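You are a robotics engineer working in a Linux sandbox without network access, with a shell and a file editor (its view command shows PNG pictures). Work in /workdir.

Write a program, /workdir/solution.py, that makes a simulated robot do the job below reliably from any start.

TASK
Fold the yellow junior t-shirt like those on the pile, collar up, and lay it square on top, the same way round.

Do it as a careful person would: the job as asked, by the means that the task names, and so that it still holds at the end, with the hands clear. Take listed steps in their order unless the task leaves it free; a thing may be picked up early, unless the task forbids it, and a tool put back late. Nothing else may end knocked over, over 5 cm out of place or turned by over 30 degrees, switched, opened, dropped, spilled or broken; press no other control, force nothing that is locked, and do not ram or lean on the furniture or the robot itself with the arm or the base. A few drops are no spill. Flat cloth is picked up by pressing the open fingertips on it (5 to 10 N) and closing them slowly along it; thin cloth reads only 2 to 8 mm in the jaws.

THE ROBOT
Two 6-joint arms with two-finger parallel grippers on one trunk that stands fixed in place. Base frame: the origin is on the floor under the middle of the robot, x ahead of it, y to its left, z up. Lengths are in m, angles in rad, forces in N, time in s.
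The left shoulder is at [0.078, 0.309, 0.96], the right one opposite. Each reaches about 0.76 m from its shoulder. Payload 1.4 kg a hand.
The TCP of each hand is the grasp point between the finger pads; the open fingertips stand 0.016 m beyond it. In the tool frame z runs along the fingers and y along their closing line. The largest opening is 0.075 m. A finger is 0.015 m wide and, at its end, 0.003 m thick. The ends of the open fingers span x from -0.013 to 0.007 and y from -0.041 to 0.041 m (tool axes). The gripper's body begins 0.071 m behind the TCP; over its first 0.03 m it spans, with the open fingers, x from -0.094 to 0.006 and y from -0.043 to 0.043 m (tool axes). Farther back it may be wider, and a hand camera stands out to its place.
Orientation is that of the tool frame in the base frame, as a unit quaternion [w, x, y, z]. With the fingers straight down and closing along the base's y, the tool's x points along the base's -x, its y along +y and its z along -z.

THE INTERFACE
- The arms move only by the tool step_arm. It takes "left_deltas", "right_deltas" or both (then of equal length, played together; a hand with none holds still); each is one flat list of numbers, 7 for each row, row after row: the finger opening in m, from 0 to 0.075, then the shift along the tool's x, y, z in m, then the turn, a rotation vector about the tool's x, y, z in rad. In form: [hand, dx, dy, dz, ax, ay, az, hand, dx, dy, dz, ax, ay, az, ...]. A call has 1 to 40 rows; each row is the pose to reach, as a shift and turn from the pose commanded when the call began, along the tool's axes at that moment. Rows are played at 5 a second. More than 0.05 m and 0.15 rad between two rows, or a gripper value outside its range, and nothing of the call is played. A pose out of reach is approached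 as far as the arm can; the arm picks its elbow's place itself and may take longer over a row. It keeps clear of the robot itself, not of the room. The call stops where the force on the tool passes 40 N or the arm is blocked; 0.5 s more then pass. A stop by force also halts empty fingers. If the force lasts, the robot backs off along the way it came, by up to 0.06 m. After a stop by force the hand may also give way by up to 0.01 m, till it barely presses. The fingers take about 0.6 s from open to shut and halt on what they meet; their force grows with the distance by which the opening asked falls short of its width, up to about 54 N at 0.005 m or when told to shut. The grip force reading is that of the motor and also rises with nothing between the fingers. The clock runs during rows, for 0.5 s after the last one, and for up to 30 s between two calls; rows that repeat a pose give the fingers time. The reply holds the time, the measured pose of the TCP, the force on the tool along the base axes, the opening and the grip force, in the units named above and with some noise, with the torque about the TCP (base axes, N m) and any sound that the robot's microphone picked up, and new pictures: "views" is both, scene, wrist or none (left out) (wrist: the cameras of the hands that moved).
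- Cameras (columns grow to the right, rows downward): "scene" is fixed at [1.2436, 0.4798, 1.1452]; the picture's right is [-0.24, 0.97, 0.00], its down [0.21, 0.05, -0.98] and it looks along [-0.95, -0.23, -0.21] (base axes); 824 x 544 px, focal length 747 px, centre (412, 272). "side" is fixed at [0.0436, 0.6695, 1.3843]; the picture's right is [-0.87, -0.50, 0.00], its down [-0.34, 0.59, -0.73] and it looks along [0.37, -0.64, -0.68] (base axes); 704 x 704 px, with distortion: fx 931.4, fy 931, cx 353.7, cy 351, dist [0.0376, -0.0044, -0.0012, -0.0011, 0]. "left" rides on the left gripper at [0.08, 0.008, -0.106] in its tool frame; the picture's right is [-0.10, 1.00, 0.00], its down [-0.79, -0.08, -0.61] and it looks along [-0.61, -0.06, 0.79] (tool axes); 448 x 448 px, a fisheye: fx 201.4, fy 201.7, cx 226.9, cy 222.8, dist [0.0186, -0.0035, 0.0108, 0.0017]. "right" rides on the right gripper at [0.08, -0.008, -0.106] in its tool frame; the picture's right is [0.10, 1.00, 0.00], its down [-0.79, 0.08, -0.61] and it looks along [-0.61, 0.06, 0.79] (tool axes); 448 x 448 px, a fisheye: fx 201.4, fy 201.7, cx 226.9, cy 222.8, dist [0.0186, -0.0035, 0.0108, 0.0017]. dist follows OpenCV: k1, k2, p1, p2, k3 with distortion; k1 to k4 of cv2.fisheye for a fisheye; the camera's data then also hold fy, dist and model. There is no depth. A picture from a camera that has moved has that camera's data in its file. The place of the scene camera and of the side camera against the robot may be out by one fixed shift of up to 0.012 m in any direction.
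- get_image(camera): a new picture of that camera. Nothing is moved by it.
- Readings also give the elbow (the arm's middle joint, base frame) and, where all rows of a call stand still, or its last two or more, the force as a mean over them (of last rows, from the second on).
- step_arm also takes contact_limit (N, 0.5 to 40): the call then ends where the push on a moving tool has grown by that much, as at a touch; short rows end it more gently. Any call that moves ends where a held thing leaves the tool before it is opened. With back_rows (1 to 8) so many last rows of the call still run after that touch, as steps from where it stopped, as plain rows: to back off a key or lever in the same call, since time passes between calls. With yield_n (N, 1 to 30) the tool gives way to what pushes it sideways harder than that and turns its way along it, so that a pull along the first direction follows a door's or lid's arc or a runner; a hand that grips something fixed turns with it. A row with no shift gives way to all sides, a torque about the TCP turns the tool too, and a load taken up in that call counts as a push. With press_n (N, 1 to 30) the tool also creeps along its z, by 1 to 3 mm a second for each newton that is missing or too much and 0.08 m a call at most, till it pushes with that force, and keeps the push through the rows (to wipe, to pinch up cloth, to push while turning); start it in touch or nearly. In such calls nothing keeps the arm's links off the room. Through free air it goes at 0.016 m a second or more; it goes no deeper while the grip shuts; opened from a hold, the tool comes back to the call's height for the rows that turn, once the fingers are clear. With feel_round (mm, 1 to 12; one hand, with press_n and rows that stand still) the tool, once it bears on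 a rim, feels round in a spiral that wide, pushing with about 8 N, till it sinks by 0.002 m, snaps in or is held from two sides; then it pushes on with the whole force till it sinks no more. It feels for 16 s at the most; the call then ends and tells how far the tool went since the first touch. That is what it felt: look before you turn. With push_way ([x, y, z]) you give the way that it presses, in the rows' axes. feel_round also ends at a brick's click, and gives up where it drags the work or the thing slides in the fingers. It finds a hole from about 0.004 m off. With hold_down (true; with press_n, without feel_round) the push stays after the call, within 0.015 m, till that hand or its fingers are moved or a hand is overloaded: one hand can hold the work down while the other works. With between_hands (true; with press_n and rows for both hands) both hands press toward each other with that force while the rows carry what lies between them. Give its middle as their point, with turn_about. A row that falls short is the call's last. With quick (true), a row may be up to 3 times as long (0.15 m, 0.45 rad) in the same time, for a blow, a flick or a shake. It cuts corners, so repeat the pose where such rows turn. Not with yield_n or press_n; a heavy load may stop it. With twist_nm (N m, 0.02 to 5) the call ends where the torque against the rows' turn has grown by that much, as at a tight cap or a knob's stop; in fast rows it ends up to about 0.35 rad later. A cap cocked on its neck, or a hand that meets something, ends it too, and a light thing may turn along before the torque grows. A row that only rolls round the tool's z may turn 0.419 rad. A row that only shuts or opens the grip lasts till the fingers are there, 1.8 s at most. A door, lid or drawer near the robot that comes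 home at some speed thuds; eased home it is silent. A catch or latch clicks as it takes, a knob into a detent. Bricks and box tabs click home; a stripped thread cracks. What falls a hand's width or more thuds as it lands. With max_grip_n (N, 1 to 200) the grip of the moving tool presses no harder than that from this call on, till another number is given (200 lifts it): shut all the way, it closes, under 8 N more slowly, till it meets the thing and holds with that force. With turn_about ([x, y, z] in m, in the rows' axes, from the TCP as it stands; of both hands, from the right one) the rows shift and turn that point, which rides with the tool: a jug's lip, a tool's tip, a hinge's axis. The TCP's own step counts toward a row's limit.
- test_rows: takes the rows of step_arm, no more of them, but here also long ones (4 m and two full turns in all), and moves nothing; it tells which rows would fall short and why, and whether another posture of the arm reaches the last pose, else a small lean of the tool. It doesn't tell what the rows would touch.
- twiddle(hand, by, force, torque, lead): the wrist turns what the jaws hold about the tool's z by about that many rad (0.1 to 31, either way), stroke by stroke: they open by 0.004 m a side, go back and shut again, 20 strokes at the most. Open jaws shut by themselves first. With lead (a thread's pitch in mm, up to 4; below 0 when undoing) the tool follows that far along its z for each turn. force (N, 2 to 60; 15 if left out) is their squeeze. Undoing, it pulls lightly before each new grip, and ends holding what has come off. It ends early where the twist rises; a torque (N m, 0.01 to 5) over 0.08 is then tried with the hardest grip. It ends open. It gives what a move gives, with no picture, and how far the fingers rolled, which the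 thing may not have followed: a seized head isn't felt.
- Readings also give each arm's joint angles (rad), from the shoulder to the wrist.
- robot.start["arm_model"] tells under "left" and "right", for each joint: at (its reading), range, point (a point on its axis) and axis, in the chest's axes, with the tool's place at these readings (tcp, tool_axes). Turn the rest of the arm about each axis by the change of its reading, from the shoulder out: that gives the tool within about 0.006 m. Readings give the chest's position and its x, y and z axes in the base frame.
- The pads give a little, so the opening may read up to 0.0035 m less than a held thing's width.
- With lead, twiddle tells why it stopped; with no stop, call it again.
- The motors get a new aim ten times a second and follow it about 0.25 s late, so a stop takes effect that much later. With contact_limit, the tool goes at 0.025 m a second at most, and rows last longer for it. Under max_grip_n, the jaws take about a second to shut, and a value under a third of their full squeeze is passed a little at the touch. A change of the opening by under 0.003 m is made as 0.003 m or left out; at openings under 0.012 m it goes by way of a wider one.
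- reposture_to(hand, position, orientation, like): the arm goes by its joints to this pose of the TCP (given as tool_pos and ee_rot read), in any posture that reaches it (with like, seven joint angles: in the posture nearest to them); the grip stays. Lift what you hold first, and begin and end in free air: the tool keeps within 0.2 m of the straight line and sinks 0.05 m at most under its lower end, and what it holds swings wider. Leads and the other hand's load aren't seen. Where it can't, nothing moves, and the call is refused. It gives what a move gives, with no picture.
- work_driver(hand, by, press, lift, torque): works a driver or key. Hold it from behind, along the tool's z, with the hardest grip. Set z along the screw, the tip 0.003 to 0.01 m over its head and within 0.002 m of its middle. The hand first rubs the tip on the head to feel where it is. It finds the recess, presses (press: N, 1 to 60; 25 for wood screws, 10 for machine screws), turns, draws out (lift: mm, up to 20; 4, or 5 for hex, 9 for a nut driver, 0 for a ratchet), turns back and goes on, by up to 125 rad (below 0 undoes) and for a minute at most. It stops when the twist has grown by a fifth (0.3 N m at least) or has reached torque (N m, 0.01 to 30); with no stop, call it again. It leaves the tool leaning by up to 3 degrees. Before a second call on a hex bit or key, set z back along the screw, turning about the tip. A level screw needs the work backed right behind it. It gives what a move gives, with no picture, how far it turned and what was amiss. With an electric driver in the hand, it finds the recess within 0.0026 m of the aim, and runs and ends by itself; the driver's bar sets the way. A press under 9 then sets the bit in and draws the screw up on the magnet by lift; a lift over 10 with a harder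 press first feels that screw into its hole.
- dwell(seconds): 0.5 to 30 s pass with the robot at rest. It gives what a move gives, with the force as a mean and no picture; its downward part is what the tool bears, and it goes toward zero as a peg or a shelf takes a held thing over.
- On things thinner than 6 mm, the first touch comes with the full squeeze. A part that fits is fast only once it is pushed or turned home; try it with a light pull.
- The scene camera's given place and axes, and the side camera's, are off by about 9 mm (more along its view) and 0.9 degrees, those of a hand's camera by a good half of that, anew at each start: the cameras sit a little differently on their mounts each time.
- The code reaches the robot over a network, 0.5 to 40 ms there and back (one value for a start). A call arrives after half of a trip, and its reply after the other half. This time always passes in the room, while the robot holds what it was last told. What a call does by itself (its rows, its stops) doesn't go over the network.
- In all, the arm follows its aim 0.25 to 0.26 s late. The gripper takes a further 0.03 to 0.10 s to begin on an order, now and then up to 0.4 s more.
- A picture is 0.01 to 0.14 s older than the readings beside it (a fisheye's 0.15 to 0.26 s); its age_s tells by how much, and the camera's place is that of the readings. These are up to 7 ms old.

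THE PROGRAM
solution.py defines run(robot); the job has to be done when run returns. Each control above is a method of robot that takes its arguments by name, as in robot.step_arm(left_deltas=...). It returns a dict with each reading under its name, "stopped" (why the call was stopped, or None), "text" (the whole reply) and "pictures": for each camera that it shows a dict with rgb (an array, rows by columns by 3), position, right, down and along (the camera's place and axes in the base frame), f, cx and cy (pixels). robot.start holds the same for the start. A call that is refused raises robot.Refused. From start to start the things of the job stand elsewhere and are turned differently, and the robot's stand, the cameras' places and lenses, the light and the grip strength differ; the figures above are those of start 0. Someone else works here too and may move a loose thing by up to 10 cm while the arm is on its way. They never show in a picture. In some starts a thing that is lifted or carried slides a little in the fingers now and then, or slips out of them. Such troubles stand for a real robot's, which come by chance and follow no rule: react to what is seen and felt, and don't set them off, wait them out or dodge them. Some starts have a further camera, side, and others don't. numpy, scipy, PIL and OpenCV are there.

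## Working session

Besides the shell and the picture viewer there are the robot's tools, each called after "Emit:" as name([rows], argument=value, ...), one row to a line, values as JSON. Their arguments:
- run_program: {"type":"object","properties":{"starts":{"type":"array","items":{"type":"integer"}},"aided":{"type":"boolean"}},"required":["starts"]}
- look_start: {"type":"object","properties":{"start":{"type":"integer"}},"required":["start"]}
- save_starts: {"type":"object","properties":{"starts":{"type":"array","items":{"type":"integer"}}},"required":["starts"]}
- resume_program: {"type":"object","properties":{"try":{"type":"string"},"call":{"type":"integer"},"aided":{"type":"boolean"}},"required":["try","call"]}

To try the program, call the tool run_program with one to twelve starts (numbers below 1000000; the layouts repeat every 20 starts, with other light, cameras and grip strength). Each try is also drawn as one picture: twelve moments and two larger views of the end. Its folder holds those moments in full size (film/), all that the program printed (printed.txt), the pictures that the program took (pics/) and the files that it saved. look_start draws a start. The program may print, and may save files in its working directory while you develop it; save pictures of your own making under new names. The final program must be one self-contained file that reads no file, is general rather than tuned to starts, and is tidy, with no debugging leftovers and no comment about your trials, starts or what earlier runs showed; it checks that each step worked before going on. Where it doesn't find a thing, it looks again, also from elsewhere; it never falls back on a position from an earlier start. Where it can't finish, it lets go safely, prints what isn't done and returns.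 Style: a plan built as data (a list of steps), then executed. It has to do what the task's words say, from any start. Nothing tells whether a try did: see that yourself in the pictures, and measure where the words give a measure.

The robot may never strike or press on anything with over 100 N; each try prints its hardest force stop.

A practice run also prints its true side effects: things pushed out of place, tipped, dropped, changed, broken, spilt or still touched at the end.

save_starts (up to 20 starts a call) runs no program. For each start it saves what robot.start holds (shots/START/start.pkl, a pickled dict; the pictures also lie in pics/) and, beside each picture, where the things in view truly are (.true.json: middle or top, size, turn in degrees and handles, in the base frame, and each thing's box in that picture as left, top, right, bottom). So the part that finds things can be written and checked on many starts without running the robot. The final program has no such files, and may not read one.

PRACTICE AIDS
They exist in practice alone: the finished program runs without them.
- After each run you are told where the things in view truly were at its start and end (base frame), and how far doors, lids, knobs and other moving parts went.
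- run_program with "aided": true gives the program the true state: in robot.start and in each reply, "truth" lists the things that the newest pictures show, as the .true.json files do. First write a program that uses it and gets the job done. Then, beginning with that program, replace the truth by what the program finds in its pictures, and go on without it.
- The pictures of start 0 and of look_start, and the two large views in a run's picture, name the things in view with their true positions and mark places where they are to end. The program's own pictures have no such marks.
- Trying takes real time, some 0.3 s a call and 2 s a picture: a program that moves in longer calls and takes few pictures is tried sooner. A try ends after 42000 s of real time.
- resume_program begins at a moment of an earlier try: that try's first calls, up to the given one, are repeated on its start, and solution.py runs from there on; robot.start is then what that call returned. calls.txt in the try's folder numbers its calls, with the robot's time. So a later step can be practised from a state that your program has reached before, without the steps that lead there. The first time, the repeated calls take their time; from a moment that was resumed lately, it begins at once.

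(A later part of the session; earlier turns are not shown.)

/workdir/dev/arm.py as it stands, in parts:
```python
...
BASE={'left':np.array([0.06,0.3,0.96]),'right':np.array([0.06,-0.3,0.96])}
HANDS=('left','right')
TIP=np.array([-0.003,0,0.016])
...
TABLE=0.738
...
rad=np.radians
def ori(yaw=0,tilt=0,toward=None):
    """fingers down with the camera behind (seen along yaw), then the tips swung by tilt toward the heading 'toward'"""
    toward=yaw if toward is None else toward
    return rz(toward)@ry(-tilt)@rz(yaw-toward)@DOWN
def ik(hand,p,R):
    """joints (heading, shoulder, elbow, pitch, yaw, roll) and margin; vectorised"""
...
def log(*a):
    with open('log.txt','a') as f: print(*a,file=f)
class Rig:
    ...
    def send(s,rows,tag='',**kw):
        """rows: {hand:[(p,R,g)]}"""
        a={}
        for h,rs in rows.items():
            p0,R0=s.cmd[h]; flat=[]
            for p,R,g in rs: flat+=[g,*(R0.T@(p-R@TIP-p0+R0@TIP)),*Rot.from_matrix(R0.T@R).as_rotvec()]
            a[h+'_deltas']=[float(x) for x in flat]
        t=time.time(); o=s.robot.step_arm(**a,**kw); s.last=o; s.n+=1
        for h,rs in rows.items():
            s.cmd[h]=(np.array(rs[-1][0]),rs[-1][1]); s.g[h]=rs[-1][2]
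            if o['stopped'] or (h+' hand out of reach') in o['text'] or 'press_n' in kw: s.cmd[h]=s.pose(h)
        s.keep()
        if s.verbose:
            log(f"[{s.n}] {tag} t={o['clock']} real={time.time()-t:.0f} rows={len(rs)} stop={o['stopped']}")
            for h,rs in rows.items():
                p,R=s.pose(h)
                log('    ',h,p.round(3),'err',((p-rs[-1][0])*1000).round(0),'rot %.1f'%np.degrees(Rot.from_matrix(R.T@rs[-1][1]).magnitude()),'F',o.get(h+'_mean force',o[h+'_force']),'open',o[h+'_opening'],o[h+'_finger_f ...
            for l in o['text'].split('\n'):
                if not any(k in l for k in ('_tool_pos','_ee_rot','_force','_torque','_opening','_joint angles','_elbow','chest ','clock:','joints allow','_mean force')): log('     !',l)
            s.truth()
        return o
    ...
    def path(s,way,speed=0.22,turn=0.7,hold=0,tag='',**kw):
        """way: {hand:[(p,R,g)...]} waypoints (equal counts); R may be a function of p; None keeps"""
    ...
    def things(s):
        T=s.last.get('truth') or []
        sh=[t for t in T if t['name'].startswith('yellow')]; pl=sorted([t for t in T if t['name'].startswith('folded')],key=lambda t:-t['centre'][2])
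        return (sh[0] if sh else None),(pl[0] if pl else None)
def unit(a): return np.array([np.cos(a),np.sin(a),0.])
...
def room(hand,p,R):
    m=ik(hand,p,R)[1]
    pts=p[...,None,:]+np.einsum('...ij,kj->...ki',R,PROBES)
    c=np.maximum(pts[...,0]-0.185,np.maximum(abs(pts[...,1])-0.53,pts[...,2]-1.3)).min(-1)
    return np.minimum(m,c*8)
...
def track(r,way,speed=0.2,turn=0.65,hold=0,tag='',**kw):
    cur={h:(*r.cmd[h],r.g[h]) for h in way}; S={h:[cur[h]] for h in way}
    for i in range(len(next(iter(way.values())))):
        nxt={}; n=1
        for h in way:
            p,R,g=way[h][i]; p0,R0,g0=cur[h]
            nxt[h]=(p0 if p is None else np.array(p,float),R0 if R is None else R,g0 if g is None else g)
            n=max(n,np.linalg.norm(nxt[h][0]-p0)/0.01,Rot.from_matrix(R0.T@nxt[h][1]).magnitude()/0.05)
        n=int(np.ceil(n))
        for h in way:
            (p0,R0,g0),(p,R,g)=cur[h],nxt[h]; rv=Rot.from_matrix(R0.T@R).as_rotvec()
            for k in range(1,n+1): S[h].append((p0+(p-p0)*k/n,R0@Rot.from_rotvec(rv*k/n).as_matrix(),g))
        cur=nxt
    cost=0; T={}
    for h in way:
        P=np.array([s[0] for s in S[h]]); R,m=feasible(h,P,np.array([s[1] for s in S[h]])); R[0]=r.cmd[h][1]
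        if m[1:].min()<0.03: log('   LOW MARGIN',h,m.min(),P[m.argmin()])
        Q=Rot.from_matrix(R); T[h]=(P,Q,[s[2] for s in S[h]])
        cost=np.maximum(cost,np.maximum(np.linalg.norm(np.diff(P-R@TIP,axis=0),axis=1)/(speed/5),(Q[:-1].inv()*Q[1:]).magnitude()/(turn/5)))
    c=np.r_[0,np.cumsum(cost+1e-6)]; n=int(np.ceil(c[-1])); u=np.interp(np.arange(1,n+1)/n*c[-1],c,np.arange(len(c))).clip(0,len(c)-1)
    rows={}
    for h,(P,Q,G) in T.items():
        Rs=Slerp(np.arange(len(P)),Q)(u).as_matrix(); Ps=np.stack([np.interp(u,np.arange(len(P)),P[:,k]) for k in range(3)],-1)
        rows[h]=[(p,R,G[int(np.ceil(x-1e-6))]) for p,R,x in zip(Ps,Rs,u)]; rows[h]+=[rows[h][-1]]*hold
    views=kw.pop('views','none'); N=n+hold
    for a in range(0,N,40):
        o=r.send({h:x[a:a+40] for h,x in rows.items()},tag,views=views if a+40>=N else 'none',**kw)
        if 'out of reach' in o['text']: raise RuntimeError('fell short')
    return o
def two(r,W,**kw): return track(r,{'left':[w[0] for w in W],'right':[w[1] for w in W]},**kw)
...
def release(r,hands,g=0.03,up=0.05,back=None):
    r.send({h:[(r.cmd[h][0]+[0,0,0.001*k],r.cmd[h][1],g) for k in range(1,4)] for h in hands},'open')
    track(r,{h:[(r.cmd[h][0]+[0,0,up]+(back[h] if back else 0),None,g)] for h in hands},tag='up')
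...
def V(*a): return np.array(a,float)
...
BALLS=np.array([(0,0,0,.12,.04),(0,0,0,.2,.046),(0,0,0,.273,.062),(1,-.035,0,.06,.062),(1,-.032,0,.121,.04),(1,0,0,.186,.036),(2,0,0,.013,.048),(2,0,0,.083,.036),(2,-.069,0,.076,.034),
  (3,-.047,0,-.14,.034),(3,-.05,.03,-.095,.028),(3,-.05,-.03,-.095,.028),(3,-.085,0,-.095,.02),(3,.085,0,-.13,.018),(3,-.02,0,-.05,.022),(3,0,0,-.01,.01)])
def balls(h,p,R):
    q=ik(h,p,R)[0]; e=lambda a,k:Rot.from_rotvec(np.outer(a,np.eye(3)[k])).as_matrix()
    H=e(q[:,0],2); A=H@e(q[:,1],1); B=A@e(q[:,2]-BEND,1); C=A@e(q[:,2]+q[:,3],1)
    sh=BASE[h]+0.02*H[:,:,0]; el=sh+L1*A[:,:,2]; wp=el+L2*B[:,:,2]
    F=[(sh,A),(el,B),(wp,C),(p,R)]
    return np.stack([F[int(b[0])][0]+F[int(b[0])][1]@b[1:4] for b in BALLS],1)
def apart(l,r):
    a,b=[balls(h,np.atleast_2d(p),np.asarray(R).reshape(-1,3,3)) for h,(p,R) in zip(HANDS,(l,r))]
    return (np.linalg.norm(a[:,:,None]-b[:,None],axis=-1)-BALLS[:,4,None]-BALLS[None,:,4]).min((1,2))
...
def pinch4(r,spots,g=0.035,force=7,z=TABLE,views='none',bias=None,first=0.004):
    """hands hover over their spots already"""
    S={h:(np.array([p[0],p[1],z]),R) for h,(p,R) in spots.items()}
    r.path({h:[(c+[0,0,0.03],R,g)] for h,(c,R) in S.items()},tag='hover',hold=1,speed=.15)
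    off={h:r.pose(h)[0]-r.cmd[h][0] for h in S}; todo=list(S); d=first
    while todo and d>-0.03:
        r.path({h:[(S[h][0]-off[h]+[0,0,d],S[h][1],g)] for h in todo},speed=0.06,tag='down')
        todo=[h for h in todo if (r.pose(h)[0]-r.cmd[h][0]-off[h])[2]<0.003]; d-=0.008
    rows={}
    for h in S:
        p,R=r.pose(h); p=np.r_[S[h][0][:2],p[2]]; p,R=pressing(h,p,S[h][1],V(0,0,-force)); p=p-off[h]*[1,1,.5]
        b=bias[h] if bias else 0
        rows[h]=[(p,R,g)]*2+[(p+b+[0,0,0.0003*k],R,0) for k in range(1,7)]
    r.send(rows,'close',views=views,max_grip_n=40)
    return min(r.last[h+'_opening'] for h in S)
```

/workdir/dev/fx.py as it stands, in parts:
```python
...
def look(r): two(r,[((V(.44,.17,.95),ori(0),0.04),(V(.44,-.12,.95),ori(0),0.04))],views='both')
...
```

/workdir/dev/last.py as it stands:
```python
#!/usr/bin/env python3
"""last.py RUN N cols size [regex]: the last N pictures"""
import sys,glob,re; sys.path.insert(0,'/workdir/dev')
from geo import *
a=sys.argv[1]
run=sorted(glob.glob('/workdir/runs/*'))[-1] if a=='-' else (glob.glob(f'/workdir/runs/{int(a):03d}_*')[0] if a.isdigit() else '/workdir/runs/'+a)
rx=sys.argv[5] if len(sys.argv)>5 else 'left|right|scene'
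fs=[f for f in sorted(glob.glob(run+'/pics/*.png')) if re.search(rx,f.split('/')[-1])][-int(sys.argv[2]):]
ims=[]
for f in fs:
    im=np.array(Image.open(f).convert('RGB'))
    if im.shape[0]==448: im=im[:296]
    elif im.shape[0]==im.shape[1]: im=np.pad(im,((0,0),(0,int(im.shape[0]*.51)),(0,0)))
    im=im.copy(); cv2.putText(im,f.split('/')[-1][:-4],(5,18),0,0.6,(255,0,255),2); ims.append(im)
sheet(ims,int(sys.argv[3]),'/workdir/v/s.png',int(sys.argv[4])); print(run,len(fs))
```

```bash
cd /workdir; cat >> dev/fx.py <<'E'
def pair(x,y,z,d,yaw,t,g=0,skew=0):
    return [(V(x-s*skew,y+s*d/2,z),ori(rad(-s*yaw),rad(t)),g) for s in (1,-1)]
def grab(r,x,y,d,yaw,t,g,skew=0,**kw):
    two(r,[pair(x,y,.82,d+.02,yaw,t,g,skew)])
    P=pair(x,y,TABLE,d,yaw,t,g,skew)
    o=pinch4(r,{'left':P[0][:2],'right':P[1][:2]},g=g,views='both',**kw)
    if o<0.001: raise RuntimeError('miss')
E
cat > solution.py <<'E'
import sys; sys.path.insert(0,'/workdir/dev')
from fx import *
def run(robot):
    r=Rig(robot)
    y=.042
    grab(r,.648,y,.13,22,37,.036,skew=.005)
    two(r,[pair(.63,y,.79,.14,25,37),pair(.57,y,.87,.145,45,30),pair(.45,y-.005,.915,.145,65,28)],speed=.12,views='both')
    two(r,[pair(.34,y-.008,.87,.145,75,28),pair(.275,y-.01,.80,.145,80,28),pair(.26,y-.01,.775,.145,80,28)],speed=.12,views='both')
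    release(r,HANDS)
    look(r); log(r.things()[0])
    grab(r,.275,y-.01,.135,85,28,.045)
    two(r,[pair(.28,y-.01,.80,.14,85,28),pair(.32,y-.01,.92,.145,80,28),pair(.36,y-.01,1.0,.145,75,50)],speed=.12,views='both')
    two(r,[pair(.36,y-.01,.96,.145,75,45),pair(.42,y-.01,.88,.145,70,30),pair(.54,y-.01,.79,.145,65,28),pair(.58,y-.01,.765,.145,60,30)],speed=.12,views='both')
    release(r,HANDS)
    look(r); log(r.things()[0])
E
```

```text
(no output)
```

Emit:
resume_program(try="041_start16", call=73, aided=true)

```text
start 16: the program crashed; ended at 177 s after 5 calls; force stops 0; side effects: junior tee is still touched; picture: runs/042_start16/film.png
truly, at the start (base frame, m): yellow junior t-shirt middle [0.409, -0.032, 0.77], its own corners (two of the hem, then the upper outer ends) [[0.375, -0.045, 0.742], [0.421, -0.053, 0.742], [0.47, -0.1, 0.741], [0.378, 0.058, 0.741]], the middle of its top edge [0.466, 0.0, 0.741], 21% lying open; folded yellow t-shirt middle [0.485, -0.338, 0.792], turned -94.0 degrees; folded yellow t-shirt middle [0.484, -0.34, 0.771], turned -92.0 degrees; folded yellow t-shirt middle [0.49, -0.347, 0.75], turned -95.0 degrees
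truly, at the end (base frame, m): yellow junior t-shirt middle [0.461, 0.026, 0.75], its own corners (two of the hem, then the upper outer ends) [[0.646, 0.112, 0.756], [0.679, -0.018, 0.753], [0.364, -0.01, 0.755], [0.398, 0.042, 0.779]], the middle of its top edge [0.26, 0.011, 0.742], 44% lying open; folded yellow t-shirt middle [0.485, -0.338, 0.792], turned -94.0 degrees; folded yellow t-shirt middle [0.484, -0.34, 0.771], turned -92.0 degrees; folded yellow t-shirt middle [0.49, -0.347, 0.75], turned -95.0 degrees
Traceback (most recent call last):
  File "solution.py", line 6, in run
    grab(r,.648,y,.13,22,37,.036,skew=.005)
    ~~~~^^^^^^^^^^^^^^^^^^^^^^^^^^^^^^^^^^^
  File "/workdir/dev/fx.py", line 33, in grab
    o=pinch4(r,{'left':P[0][:2],'right':P[1][:2]},g=g,views='both',**kw)
  File "/workdir/dev/arm.py", line 283, in pinch4
    r.send(rows,'close',views=views,max_grip_n=40)
    ~~~~~~^^^^^^^^^^^^^^^^^^^^^^^^^^^^^^^^^^^^^^^^
  File "/workdir/dev/arm.py", line 103, in send
    t=time.time(); o=s.robot.step_arm(**a,**kw); s.last=o; s.n+=1
                     ~~~~~~~~~~~~~~~~^^^^^^^^^^
Refused: row 1 steps farther than a row can; nothing moved
```

```bash
cd /workdir; cut -c1-250 runs/042*/log.txt | grep -v "T own" ;  tail -1 runs/042*/calls.txt; rm -f v/s.png; python dev/last.py - 24 6 320
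```

```text
restored 0.0005019764837837343 /workdir/runs/041_start16/state.pkl
[1]  t=173.6 real=1 rows=7 stop=None
     left [0.638 0.115 0.823] err [-5. -2.  3.] rot 0.4 F [1.7, -0.6, -0.4] open 0.036 0.0
     right [ 0.655 -0.033  0.829] err [ 2. -0.  9.] rot 0.7 F [-10.4, -5.1, 0.4] open 0.0362 0.1
[2] hover t=174.8 real=3 rows=3 stop=None
     left [0.645 0.109 0.779] err [ 2.  2. 11.] rot 0.8 F [-0.2, -0.5, 1.5] open 0.036 0.0
     right [ 0.666 -0.018  0.792] err [13.  5. 24.] rot 3.6 F [-5.3, -2.5, 2.0] open 0.0362 0.1
[3] down t=176.3 real=10 rows=5 stop=None
     left [0.649 0.107 0.745] err [ 8.  2. 14.] rot 1.4 F [-2.2, 2.2, 2.6] open 0.036 0.2
     right [ 0.659 -0.02   0.744] err [19.  8. 26.] rot 4.6 F [8.4, 5.4, 4.0] open 0.0362 0.1
[4] down t=177.0 real=6 rows=1 stop=None
     right [ 0.672 -0.014  0.76 ] err [31. 14. 50.] rot 8.3 F [-0.6, -0.5, 8.1] open 0.0362 0.1
77 177.0 s step_arm
/workdir/runs/042_start16 3
```

View /workdir/v/s.png

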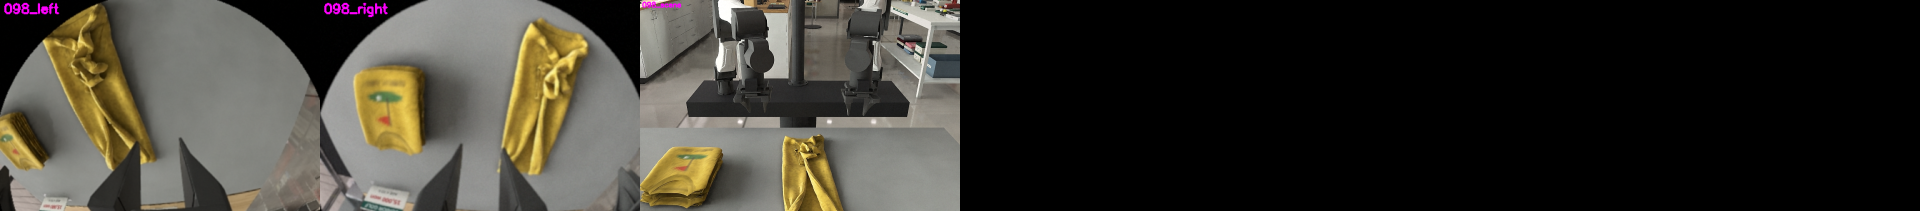

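```bash
cd /workdir
grep -n "" runs/032_start16/calls.txt | tail -14; grep -v "T own" runs/032_start16/log.txt | cut -c1-150 | tail -32
cat >> dev/arm.py <<'E'
LEANS=rad(np.arange(-45,106,3.))
def leaned(hand,P,R):
    d=P-BASE[hand]; hd=np.arctan2(d[:,1],d[:,0]); ax=np.stack([np.sin(hd),-np.cos(hd),0*hd],-1)
    L=Rot.from_rotvec((ax[:,None]*LEANS[None,:,None]).reshape(-1,3)).as_matrix().reshape(len(P),len(LEANS),3,3)@R[:,None]
    PP=np.broadcast_to(P[:,None],L.shape[:2]+(3,))
    roll=ik(hand,PP,L)[0][...,5]; ex=np.clip(roll,-1.93,1.93)-roll
    L=L@Rot.from_rotvec(np.outer(ex.ravel(),[0,0,1])).as_matrix().reshape(L.shape)
    return L,room(hand,PP,L)
def duet(r,W,speed=0.2,turn=0.65,hold=0,tag='',gap=0.025,dry=False,**kw):
    """both hands through waypoints [(left,right)], each (p,R,g); leans as needed for reach and for the gap"""
    cur=[(*r.cmd[h],r.g[h]) for h in HANDS]; S=[[c] for c in cur]
    for w in W:
        nxt=[(c[0] if p is None else np.array(p,float),c[1] if R is None else R,c[2] if g is None else g) for c,(p,R,g) in zip(cur,w)]
        n=int(np.ceil(max(max(np.linalg.norm(b[0]-a[0])/0.025,Rot.from_matrix(a[1].T@b[1]).magnitude()/0.15,1) for a,b in zip(cur,nxt))))
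        for s,a,b in zip(S,cur,nxt):
            rv=Rot.from_matrix(a[1].T@b[1]).as_rotvec()
            s+=[(a[0]+(b[0]-a[0])*k/n,a[1]@Rot.from_rotvec(rv*k/n).as_matrix(),b[2]) for k in range(1,n+1)]
        cur=nxt
    P=[np.array([x[0] for x in s]) for s in S]; LM=[leaned(h,p,np.array([x[1] for x in s])) for h,p,s in zip(HANDS,P,S)]
    R=[[r.cmd[h][1]] for h in HANDS]; worst=[1,1]
    for i in range(1,len(P[0])):
        c=[abs(LEANS)+30*np.maximum(0,0.1-m[i]) for L,m in LM]; k=[np.argsort(x)[:22] for x in c]
        a,b=[balls(h,np.tile(p[i],(22,1)),L[i][j]) for h,p,(L,m),j in zip(HANDS,P,LM,k)]
        G=(np.linalg.norm(a[:,None,:,None]-b[None,:,None],axis=-1)-BALLS[:,4,None]-BALLS[None,:,4]).min((2,3))
        u,v=np.unravel_index(np.argmin((c[0][k[0]]**2)[:,None]+(c[1][k[1]]**2)[None]+150*np.maximum(0,gap-G)),G.shape)
        R[0].append(LM[0][0][i,k[0][u]]); R[1].append(LM[1][0][i,k[1][v]])
        worst=[min(worst[0],G[u,v]),min(worst[1],LM[0][1][i,k[0][u]],LM[1][1][i,k[1][v]])]
        if dry: print(P[0][i].round(2),P[1][i].round(2),np.degrees(LEANS[[k[0][u],k[1][v]]]).round(),'gap %.3f'%G[u,v],'m %.2f %.2f'%(LM[0][1][i,k[0][u]],LM[1][1][i,k[1][v]]))
    if worst[0]<0.015 or worst[1]<0.04: log('   TIGHT',worst)
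    if dry:
        for h,p,q in zip(HANDS,P,R): r.cmd[h]=(p[-1],q[-1])
        return
    Q=[Rot.from_matrix(np.array(x)) for x in R]
    cost=np.max([np.maximum(np.linalg.norm(np.diff(p-q.apply(TIP),axis=0),axis=1)/(speed/5),(q[:-1].inv()*q[1:]).magnitude()/(turn/5)) for p,q in zip(P,Q)],0)
    c=np.r_[0,np.cumsum(cost+1e-6)]; n=int(np.ceil(c[-1])); u=np.interp(np.arange(1,n+1)/n*c[-1],c,np.arange(len(c))).clip(0,len(c)-1); rows={}
    for h,p,q,s in zip(HANDS,P,Q,S):
        Rs=Slerp(np.arange(len(p)),q)(u).as_matrix(); Ps=np.stack([np.interp(u,np.arange(len(p)),p[:,k]) for k in range(3)],-1)
        rows[h]=[(a,b,s[int(np.ceil(x-1e-6))][2]) for a,b,x in zip(Ps,Rs,u)]; rows[h]+=[rows[h][-1]]*hold
    views=kw.pop('views','none'); N=n+hold
    for a in range(0,N,40):
        o=r.send({h:x[a:a+40] for h,x in rows.items()},tag,views=views if a+40>=N else 'none',**kw)
        if 'out of reach' in o['text']: raise RuntimeError('fell short')
    return o
class Dry:
    def __init__(s,w): s.cmd={h:x[:2] for h,x in zip(HANDS,w)}; s.g={h:0 for h in HANDS}
def span(c,ahead,d,z,tilt=0,g=0):
    """both hands d apart across the direction 'ahead', cameras outward"""
    return [(V(c[0],c[1],z)+s*d/2*unit(ahead+np.pi/2),ori(ahead-s*np.pi/2,tilt),g) for s in (1,-1)]
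E
cat > /tmp/t.py <<'E'
import sys; sys.path.insert(0,'/workdir/dev')
from arm import *
import arm; arm.log=print
th=rad(55); u=unit(th); C=V(.43,0,0)
r=Dry(span(V(.5,0.03,0),0,.28,1.2))
S=lambda a,h,d=.27:span(C+a*u,th,d,TABLE+h)
duet(r,[S(.13,.45),S(.1,.39),S(-.1,.21),S(.09,.015)],dry=True)
for lat in (.095,-.095):
    print('tuck',lat); v=unit(th+np.pi/2); s=np.sign(lat); A=th-np.pi/2
    for t in (15,20,25,30):
        w=span(C+lat*v,A,.165,TABLE,rad(t)); print(t,apart(w[0][:2],w[1][:2]).round(3),[room(h,x[0][None],x[1][None]).round(2) for h,x in zip(HANDS,w)])
E
python /tmp/t.py
```

```text
28:28 83.4 s step_arm
29:29 85.3 s step_arm
30:30 86.7 s reposture_to
31:31 88.0 s reposture_to
32:32 89.2 s step_arm
33:33 90.5 s step_arm
34:34 92.2 s step_arm
35:35 96.3 s step_arm
36:36 97.9 s step_arm
37:37 97.9 s get_image
38:38 102.5 s step_arm
39:39 103.6 s step_arm
40:40 104.6 s step_arm
41:41 107.7 s step_arm
restored 0.00037320508075686267 /workdir/runs/031_start16/state.pkl
jump left dt 1.4 real 1 [ 2.  2. -2.] None
jump right dt 1.3 real 1 [ 1. -1. -3.] None
[1] hover t=89.2 real=0 rows=3 stop=None
     left [0.381 0.161 0.767] err [3. 1. 4.] rot 0.8 F [0.2, 1.6, 1.7] open 0.0348 0.1
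     right [ 0.374 -0.086  0.771] err [2. 2. 8.] rot 1.0 F [0.4, -0.7, 1.6] open 0.0352 0.0
[2] press t=90.5 real=5 rows=4 stop=None
     left [0.38  0.161 0.739] err [ 5.  1. 17.] rot 0.9 F [-0.6, -0.3, 12.9] open 0.0348 0.5
     right [ 0.373 -0.087  0.743] err [ 3.  2. 24.] rot 1.1 F [-2.0, -0.8, 12.6] open 0.0348 0.1
[3] close t=92.2 real=13 rows=6 stop=None
     left [0.391 0.158 0.739] err [15. -1. 11.] rot 3.3 F [-1.0, 1.2, 5.9] open 0.0022 47.5
     right [ 0.383 -0.087  0.743] err [13.  3. 19.] rot 3.0 F [-1.4, -0.2, 8.8] open 0.0022 49.9
w 0.12803628501370073
[4]  t=96.3 real=22 rows=17 stop=None
     left [0.549 0.156 1.185] err [ -1.  -2. -15.] rot 2.9 F [0.36, -0.99, -0.8] open 0.0022 46.8
     right [ 0.547 -0.097  1.189] err [ -3.   1. -11.] rot 2.1 F [-0.49, 0.13, -1.89] open 0.002 49.9
[5]  t=97.9 real=9 rows=5 stop=None
     left [0.55  0.167 1.19 ] err [ -0.  -3. -10.] rot 2.0 F [4.06, -1.61, 3.7] open 0.0022 47.0
     right [ 0.55  -0.107  1.189] err [ -0.   3. -11.] rot 1.9 F [2.91, 1.52, 1.91] open 0.002 50.4
[6]  t=102.5 real=24 rows=20 stop=None
     left [0.282 0.165 0.756] err [ 2. -1.  1.] rot 0.6 F [2.9, -0.1, -0.4] open 0.0022 47.1
     right [ 0.283 -0.105  0.755] err [3. 1. 0.] rot 0.3 F [1.1, 0.7, -0.2] open 0.002 50.4
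[7] open t=103.6 real=5 rows=3 stop=None
     left [0.279 0.167 0.756] err [-1.  0. -2.] rot 0.6 F [1.7, 0.2, -1.0] open 0.0304 0.2
     right [ 0.281 -0.106  0.755] err [ 1.  0. -3.] rot 0.5 F [1.4, 0.4, -1.7] open 0.03 0.0
[8] up t=104.6 real=2 rows=2 stop=None
     left [0.276 0.168 0.805] err [-4.  2. -3.] rot 0.8 F [-0.4, 1.4, -3.0] open 0.0304 0.0
     right [ 0.276 -0.107  0.803] err [-4. -1. -5.] rot 0.7 F [0.0, -0.7, -2.0] open 0.03 0.1
[9]  t=107.7 real=3 rows=13 stop=None
     left [0.441 0.168 0.953] err [ 1. -2.  3.] rot 0.9 F [0.3, -1.1, 0.9] open 0.0402 0.0
     right [ 0.438 -0.119  0.951] err [-2.  1.  1.] rot 1.0 F [-6.6, -1.7, -2.2] open 0.04 0.1
{'name': 'yellow junior t-shirt', 'centre': [0.436, 0.029, 0.744], 'corners': [[0.659, 0.195, 0.744], [0.318, 0.233, 0.749], [0.307, -0.17, 0.749], [0
[0.49 0.17 1.2 ] [ 0.51 -0.09  1.2 ] [45. 51.] gap 0.113 m 0.11 0.11
[0.47 0.17 1.2 ] [ 0.53 -0.08  1.2 ] [45. 54.] gap 0.107 m 0.14 0.17
[0.46 0.18 1.2 ] [ 0.54 -0.06  1.2 ] [45. 54.] gap 0.104 m 0.17 0.11
[0.45 0.18 1.19] [ 0.56 -0.04  1.19] [45. 57.] gap 0.108 m 0.20 0.15
[0.43 0.18 1.19] [ 0.57 -0.02  1.19] [42. 60.] gap 0.113 m 0.10 0.19
[0.42 0.18 1.19] [ 0.59 -0.01  1.19] [42. 60.] gap 0.122 m 0.12 0.11
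[0.41 0.18 1.19] [0.6  0.01 1.19] [42. 63.] gap 0.133 m 0.13 0.13
[0.39 0.18 1.19] [0.62 0.03 1.19] [42. 66.] gap 0.140 m 0.14 0.13
[0.39 0.18 1.17] [0.61 0.02 1.17] [39. 63.] gap 0.135 m 0.15 0.13
[0.38 0.17 1.15] [0.6  0.01 1.15] [36. 57.] gap 0.130 m 0.17 0.13
[0.38 0.16 1.13] [0.6  0.   1.13] [30. 51.] gap 0.122 m 0.10 0.11
[0.37 0.14 1.11] [ 0.59 -0.01  1.11] [27. 48.] gap 0.117 m 0.11 0.13
[0.36 0.13 1.1 ] [ 0.58 -0.03  1.1 ] [24. 42.] gap 0.107 m 0.11 0.13
[0.35 0.11 1.08] [ 0.57 -0.04  1.08] [21. 36.] gap 0.097 m 0.11 0.13
[0.34 0.1  1.06] [ 0.56 -0.06  1.06] [18. 30.] gap 0.080 m 0.11 0.10
[0.32 0.08 1.05] [ 0.55 -0.07  1.05] [15. 27.] gap 0.068 m 0.12 0.13
[0.31 0.07 1.03] [ 0.54 -0.08  1.03] [12. 21.] gap 0.056 m 0.12 0.13
[0.3  0.06 1.01] [ 0.52 -0.1   1.01] [ 9. 18.] gap 0.046 m 0.12 0.13
[0.29 0.04 1.  ] [ 0.51 -0.11  1.  ] [ 6. 12.] gap 0.043 m 0.11 0.11
[0.28 0.03 0.98] [ 0.5  -0.13  0.98] [3. 9.] gap 0.041 m 0.10 0.13
[0.27 0.01 0.96] [ 0.49 -0.14  0.96] [3. 6.] gap 0.046 m 0.13 0.14
[ 0.26 -0.    0.95] [ 0.48 -0.16  0.95] [0. 3.] gap 0.043 m 0.07 0.14
[0.27 0.01 0.93] [ 0.49 -0.15  0.93] [0. 3.] gap 0.046 m 0.15 0.14
[0.28 0.02 0.91] [ 0.5  -0.13  0.91] [0. 0.] gap 0.049 m 0.23 0.11
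[0.29 0.04 0.89] [ 0.51 -0.12  0.89] [0. 0.] gap 0.050 m 0.31 0.12
[0.3  0.05 0.88] [ 0.52 -0.1   0.88] [0. 0.] gap 0.052 m 0.39 0.12
[0.31 0.07 0.86] [ 0.53 -0.09  0.86] [0. 3.] gap 0.046 m 0.47 0.13
[0.32 0.08 0.84] [ 0.54 -0.07  0.84] [0. 3.] gap 0.046 m 0.55 0.11
[0.33 0.09 0.82] [ 0.55 -0.06  0.82] [0. 6.] gap 0.042 m 0.63 0.13
[0.34 0.11 0.81] [ 0.56 -0.05  0.81] [0. 9.] gap 0.040 m 0.71 0.13
[0.35 0.12 0.79] [ 0.57 -0.03  0.79] [ 0. 12.] gap 0.039 m 0.76 0.13
[0.36 0.14 0.77] [ 0.58 -0.02  0.77] [ 0. 15.] gap 0.040 m 0.82 0.13
[0.37 0.15 0.75] [ 0.59 -0.    0.75] [ 0. 18.] gap 0.044 m 0.87 0.13
tuck 0.095
15 [0.01] [array([0.33]), array([0.45])]
20 [0.03] [array([0.29]), array([0.41])]
25 [0.051] [array([0.23]), array([0.38])]
30 [0.073] [array([0.18]), array([0.35])]
tuck -0.095
15 [0.01] [array([-0.32]), array([0.96])]
20 [0.03] [array([-0.35]), array([1.11])]
25 [0.051] [array([-0.38]), array([1.21])]
30 [0.073] [array([-0.42]), array([1.11])]
```

```bash
cd /workdir; cat > solution.py <<'E'
import sys; sys.path.insert(0,'/workdir/dev')
from fx import *
def run(robot):
    r=Rig(robot)
    th=rad(60); u=unit(th); C=V(.39,.02,0)
    S=lambda a,h,d=.27:span(C+a*u,th,d,TABLE+h)
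    duet(r,[S(.19,.46)],hold=4,views='both')
    duet(r,[S(.16,.42),S(.09,.37),S(-.085,.215)],speed=.15,views='both')
    duet(r,[S(-.03,.18),S(.06,.07),S(.09,.017)],speed=.15,views='both')
    release(r,HANDS)
    look(r); log(r.things()[0])
E
```

```text
(no output)
```

Emit:
resume_program(try="032_start16", call=36, aided=true)

```text
start 16: the program crashed; ended at 104 s after 2 calls; force stops 0; side effects: junior tee is still touched; picture: runs/043_start16/film.png
truly, at the start (base frame, m): yellow junior t-shirt middle [0.409, -0.032, 0.77], its own corners (two of the hem, then the upper outer ends) [[0.375, -0.045, 0.742], [0.421, -0.053, 0.742], [0.47, -0.1, 0.741], [0.378, 0.058, 0.741]], the middle of its top edge [0.466, 0.0, 0.741], 21% lying open; folded yellow t-shirt middle [0.485, -0.338, 0.792], turned -94.0 degrees; folded yellow t-shirt middle [0.484, -0.34, 0.771], turned -92.0 degrees; folded yellow t-shirt middle [0.49, -0.347, 0.75], turned -95.0 degrees
truly, at the end (base frame, m): yellow junior t-shirt middle [0.373, 0.001, 0.837], its own corners (two of the hem, then the upper outer ends) [[0.272, 0.179, 0.749], [0.555, 0.084, 0.745], [0.529, -0.114, 0.901], [0.258, 0.099, 0.9]], the middle of its top edge [0.338, -0.058, 0.94], 46% lying open; folded yellow t-shirt middle [0.485, -0.338, 0.792], turned -94.0 degrees; folded yellow t-shirt middle [0.484, -0.34, 0.771], turned -92.0 degrees; folded yellow t-shirt middle [0.49, -0.347, 0.75], turned -95.0 degrees
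Traceback (most recent call last):
  File "solution.py", line 8, in run
    duet(r,[S(.16,.42),S(.09,.37),S(-.085,.215)],speed=.15,views='both')
    ~~~~^^^^^^^^^^^^^^^^^^^^^^^^^^^^^^^^^^^^^^^^^^^^^^^^^^^^^^^^^^^^^^^^
  File "/workdir/dev/arm.py", line 326, in duet
    if 'out of reach' in o['text']: raise RuntimeError('fell short')
                                    ^^^^^^^^^^^^^^^^^^^^^^^^^^^^^^^^
RuntimeError: fell short
```

```bash
cd /workdir; cut -c1-300 runs/043*/log.txt ;  tail -1 runs/043*/calls.txt; rm -f v/s.png; python dev/last.py - 12 3 530
```

```text
restored 0.000527791686752904 /workdir/runs/032_start16/state.pkl
[1]  t=101.1 real=19 rows=13 stop=None
     left [0.373 0.251 1.199] err [ 5. -1.  1.] rot 0.9 F [1.73, -1.22, 1.91] open 0.0022 47.2
     right [0.595 0.119 1.195] err [-7.  2. -3.] rot 1.8 F [-6.03, -4.65, -3.58] open 0.0022 50.2
      T own [[0.338, 0.277, 0.846], [0.567, 0.144, 0.815], [0.649, 0.082, 1.121], [0.362, 0.295, 1.108]] neck [0.459, 0.166, 1.188] open 0.16 top 1.234
   TIGHT [np.float64(0.02741237997330096), np.float64(-0.09994369773430689)]
[2]  t=104.5 real=18 rows=14 stop=None
     left [0.249 0.044 0.979] err [19. 31. 26.] rot 7.6 F [-2.4, 4.8, -2.1] open 0.0022 46.1
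     right [ 0.476 -0.101  0.967] err [12. 20. 14.] rot 3.6 F [7.5, 5.1, 2.8] open 0.002 50.2
     ! left hand out of reach, approached as far as the arm can: row 13 (row 13: joint 4 at its end (1 is at the shoulder); short by 0.014 m and 0.052 rad)
      T own [[0.272, 0.179, 0.749], [0.555, 0.084, 0.745], [0.529, -0.114, 0.901], [0.258, 0.099, 0.9]] neck [0.338, -0.058, 0.94] open 0.46 top 0.989
38 104.5 s step_arm
/workdir/runs/043_start16 7
```

View /workdir/v/s.png

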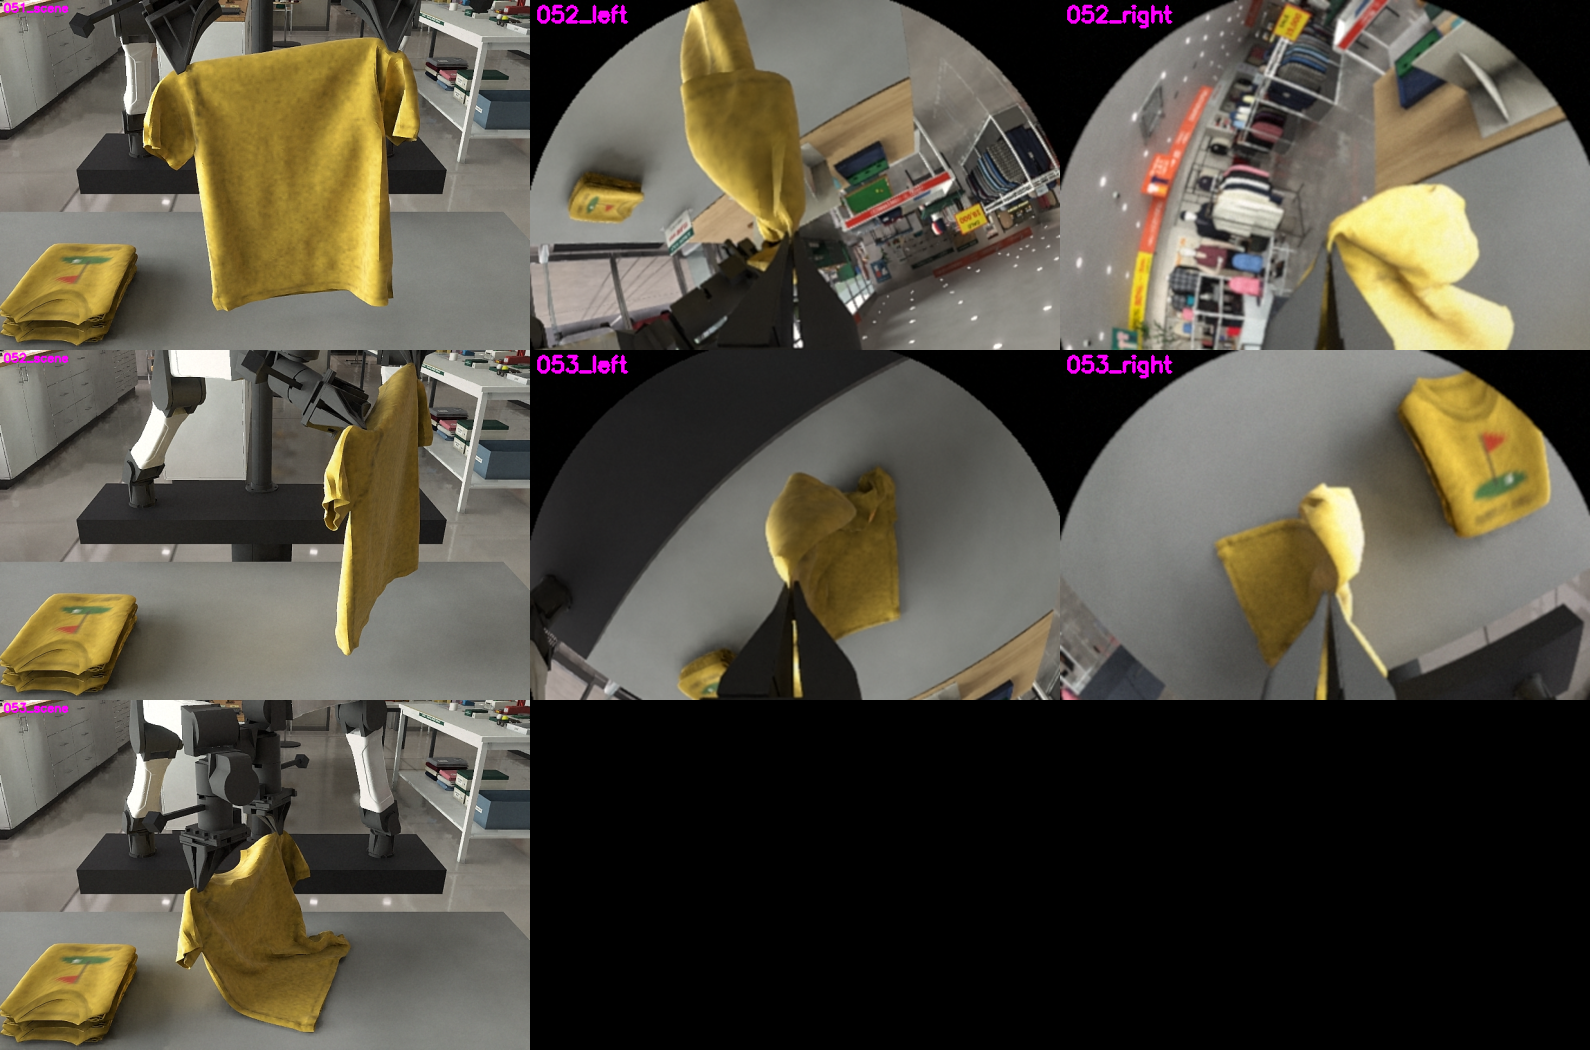

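```bash
cd /workdir
cat > solution.py <<'E'
import sys; sys.path.insert(0,'/workdir/dev')
from fx import *
def run(robot):
    r=Rig(robot)
    th=rad(45); u=unit(th); C=V(.44,.0,0)
    S=lambda a,h,d=.27:span(C+a*u,th,d,TABLE+h)
    duet(r,[S(.2,.43)],hold=4,speed=.12)
    duet(r,[S(.19,.39),S(.12,.35),S(-.02,.27),S(-.125,.175)],speed=.15,views='both')
    duet(r,[S(-.1,.14),S(.03,.05),S(.07,.017)],speed=.15,views='both')
    release(r,HANDS)
    look(r); log(r.things()[0])
E
```

```text
(no output)
```

Emit:
resume_program(try="032_start16", call=36, aided=true)

```text
start 16: the program ran to its end; ended at 114 s after 6 calls; force stops 0; side effects: none; picture: runs/044_start16/film.png
truly, at the start (base frame, m): yellow junior t-shirt middle [0.409, -0.032, 0.77], its own corners (two of the hem, then the upper outer ends) [[0.375, -0.045, 0.742], [0.421, -0.053, 0.742], [0.47, -0.1, 0.741], [0.378, 0.058, 0.741]], the middle of its top edge [0.466, 0.0, 0.741], 21% lying open; folded yellow t-shirt middle [0.485, -0.338, 0.792], turned -94.0 degrees; folded yellow t-shirt middle [0.484, -0.34, 0.771], turned -92.0 degrees; folded yellow t-shirt middle [0.49, -0.347, 0.75], turned -95.0 degrees
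truly, at the end (base frame, m): yellow junior t-shirt middle [0.455, 0.019, 0.748], its own corners (two of the hem, then the upper outer ends) [[0.423, 0.228, 0.747], [0.649, 0.023, 0.747], [0.581, -0.138, 0.749], [0.319, 0.108, 0.754]], the middle of its top edge [0.524, 0.084, 0.756], 57% lying open; folded yellow t-shirt middle [0.485, -0.338, 0.792], turned -94.0 degrees; folded yellow t-shirt middle [0.484, -0.34, 0.771], turned -92.0 degrees; folded yellow t-shirt middle [0.49, -0.347, 0.75], turned -95.0 degrees
```

```bash
cd /workdir; cut -c1-300 runs/044*/log.txt ;  tail -1 runs/044*/calls.txt; rm -f v/s.png; python dev/last.py - 9 3 530
```

```text
restored 0.000527791686752904 /workdir/runs/032_start16/state.pkl
[1]  t=101.1 real=15 rows=13 stop=None
     left [0.49  0.233 1.165] err [ 5. -4. -3.] rot 1.3 F [3.67, -1.21, 2.87] open 0.0022 47.2
     right [0.672 0.047 1.166] err [-5.  1. -2.] rot 1.3 F [-7.41, -4.74, -3.53] open 0.0022 50.2
      T own [[0.479, 0.271, 0.811], [0.665, 0.076, 0.784], [0.718, -0.004, 1.09], [0.492, 0.28, 1.078]] neck [0.552, 0.124, 1.155] open 0.16 top 1.198
[2]  t=105.0 real=19 rows=16 stop=None
     left [0.259 0.008 0.916] err [3. 1. 3.] rot 1.1 F [0.5, -0.8, 1.7] open 0.0022 46.9
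     right [ 0.448 -0.182  0.91 ] err [ 1.  2. -3.] rot 0.5 F [5.3, 3.0, -0.5] open 0.002 49.7
      T own [[0.425, 0.228, 0.747], [0.647, 0.024, 0.748], [0.501, -0.23, 0.849], [0.264, 0.074, 0.839]] neck [0.322, -0.113, 0.885] open 0.7 top 0.928
[3]  t=107.5 real=14 rows=9 stop=None
     left [0.393 0.147 0.757] err [-1.  2.  2.] rot 0.9 F [-1.4, 0.4, 1.6] open 0.0022 46.8
     right [ 0.583 -0.044  0.762] err [-2.  2.  7.] rot 0.4 F [3.7, 1.7, 0.2] open 0.002 49.9
      T own [[0.423, 0.228, 0.746], [0.648, 0.024, 0.747], [0.58, -0.137, 0.748], [0.32, 0.108, 0.754]] neck [0.471, 0.034, 0.78] open 0.56 top 0.793
[4] open t=108.6 real=6 rows=3 stop=None
     left [0.393 0.147 0.758] err [-1.  2. -0.] rot 0.9 F [-2.2, -0.2, 0.3] open 0.0304 0.0
     right [ 0.585 -0.044  0.761] err [-0.  2.  3.] rot 0.4 F [-3.3, -1.4, 0.7] open 0.03 0.1
      T own [[0.423, 0.228, 0.747], [0.649, 0.023, 0.747], [0.581, -0.138, 0.749], [0.319, 0.108, 0.754]] neck [0.523, 0.082, 0.759] open 0.57 top 0.778
[5] up t=109.6 real=4 rows=2 stop=None
     left [0.392 0.148 0.802] err [-2.  3. -6.] rot 1.3 F [-0.3, -0.5, -1.5] open 0.0304 0.1
     right [ 0.581 -0.046  0.792] err [ -4.  -1. -16.] rot 1.9 F [1.5, 0.8, -2.8] open 0.03 0.0
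      T own [[0.423, 0.228, 0.747], [0.649, 0.023, 0.747], [0.581, -0.138, 0.749], [0.319, 0.108, 0.754]] neck [0.524, 0.084, 0.756] open 0.57 top 0.777
[6]  t=113.9 real=4 rows=19 stop=None
     left [0.439 0.17  0.938] err [ -1.   0. -12.] rot 1.8 F [0.1, -0.2, -2.0] open 0.0402 0.0
     right [ 0.441 -0.12   0.943] err [ 1. -0. -7.] rot 1.1 F [-1.1, 0.1, -1.2] open 0.04 0.1
{'name': 'yellow junior t-shirt', 'centre': [0.455, 0.019, 0.748], 'corners': [[0.423, 0.228, 0.747], [0.262, 0.091, 0.755], [0.535, -0.181, 0.745], [0.659, 0.019, 0.743]], 'top_z': 0.777, 'own_corners': [[0.423, 0.228, 0.747], [0.649, 0.023, 0.747], [0.581, -0.138, 0.749], [0.319, 0.108, 0.754]], '
42 113.9 s step_arm
/workdir/runs/044_start16 9
```

View /workdir/v/s.png

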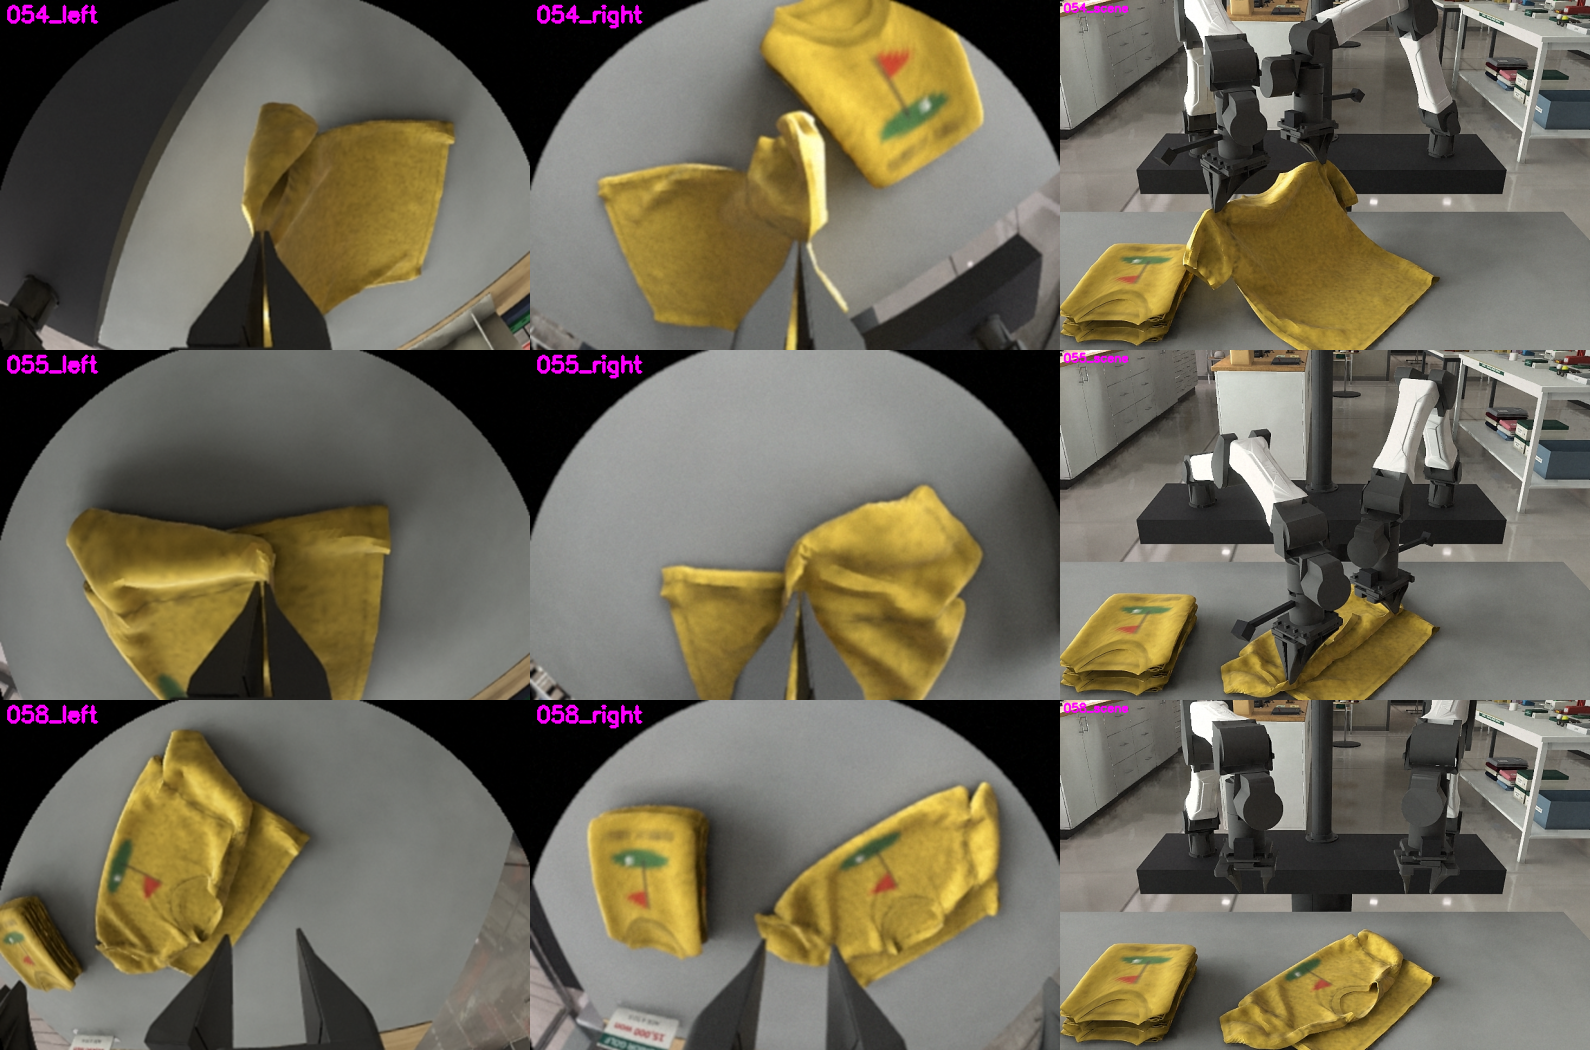

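```bash
cd /workdir
python - <<'E'
s=open('/workdir/dev/arm.py').read()
s=s.replace("""        rows[h]=[(p,R,g)]*2+[(p+b+[0,0,0.0003*k],R,0) for k in range(1,7)]""","""        p0,R0=r.cmd[h]
        rows[h]=[((p+p0)/2,R0@Rot.from_rotvec(Rot.from_matrix(R0.T@R).as_rotvec()/2).as_matrix(),g),(p,R,g)]+[(p+b+[0,0,0.0003*k],R,0) for k in range(1,7)]""")
open('/workdir/dev/arm.py','w').write(s)
E
cat > solution.py <<'E'
import sys; sys.path.insert(0,'/workdir/dev')
from fx import *
def run(robot):
    r=Rig(robot)
    th=rad(45); u=unit(th); v=unit(th+np.pi/2); C=V(.44,.0,0)
    S=lambda a,h,d=.27:span(C+a*u,th,d,TABLE+h)
    duet(r,[S(.19,.43)],hold=4,speed=.12)
    duet(r,[S(.18,.39),S(.09,.35),S(-.06,.27),S(-.125,.2),S(-.11,.15),S(.06,.06),S(.11,.017)],speed=.15)
    release(r,HANDS)
    look(r); T=r.things()[0]; log(T)
    N=np.array(T['neck'])*[1,1,0]; M=N-.118*u
    A=th-np.pi/2
    F=lambda l,h,d=.165,t=22,g=0:span(M+l*v,A,d,TABLE+h,rad(t),g)
    duet(r,[F(.09,.08,.18,g=.04)])
    w=F(.09,0)
    if pinch4(r,{'left':w[0][:2],'right':w[1][:2]},g=.04,views='both')<0.001: raise RuntimeError('miss')
    duet(r,[F(.08,.05,.17),F(0,.2,.175),F(.0,.33,.18)],speed=.15,hold=3,views='both')
    duet(r,[F(-.04,.27,.18),F(-.13,.21,.18),F(-.17,.17,.18)],speed=.12,views='both')
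    duet(r,[F(-.11,.15,.18),F(.04,.07,.18),F(.095,.02,.18)],speed=.12,views='both')
    release(r,HANDS)
    look(r); log(r.things()[0])
E
```

```text
(no output)
```

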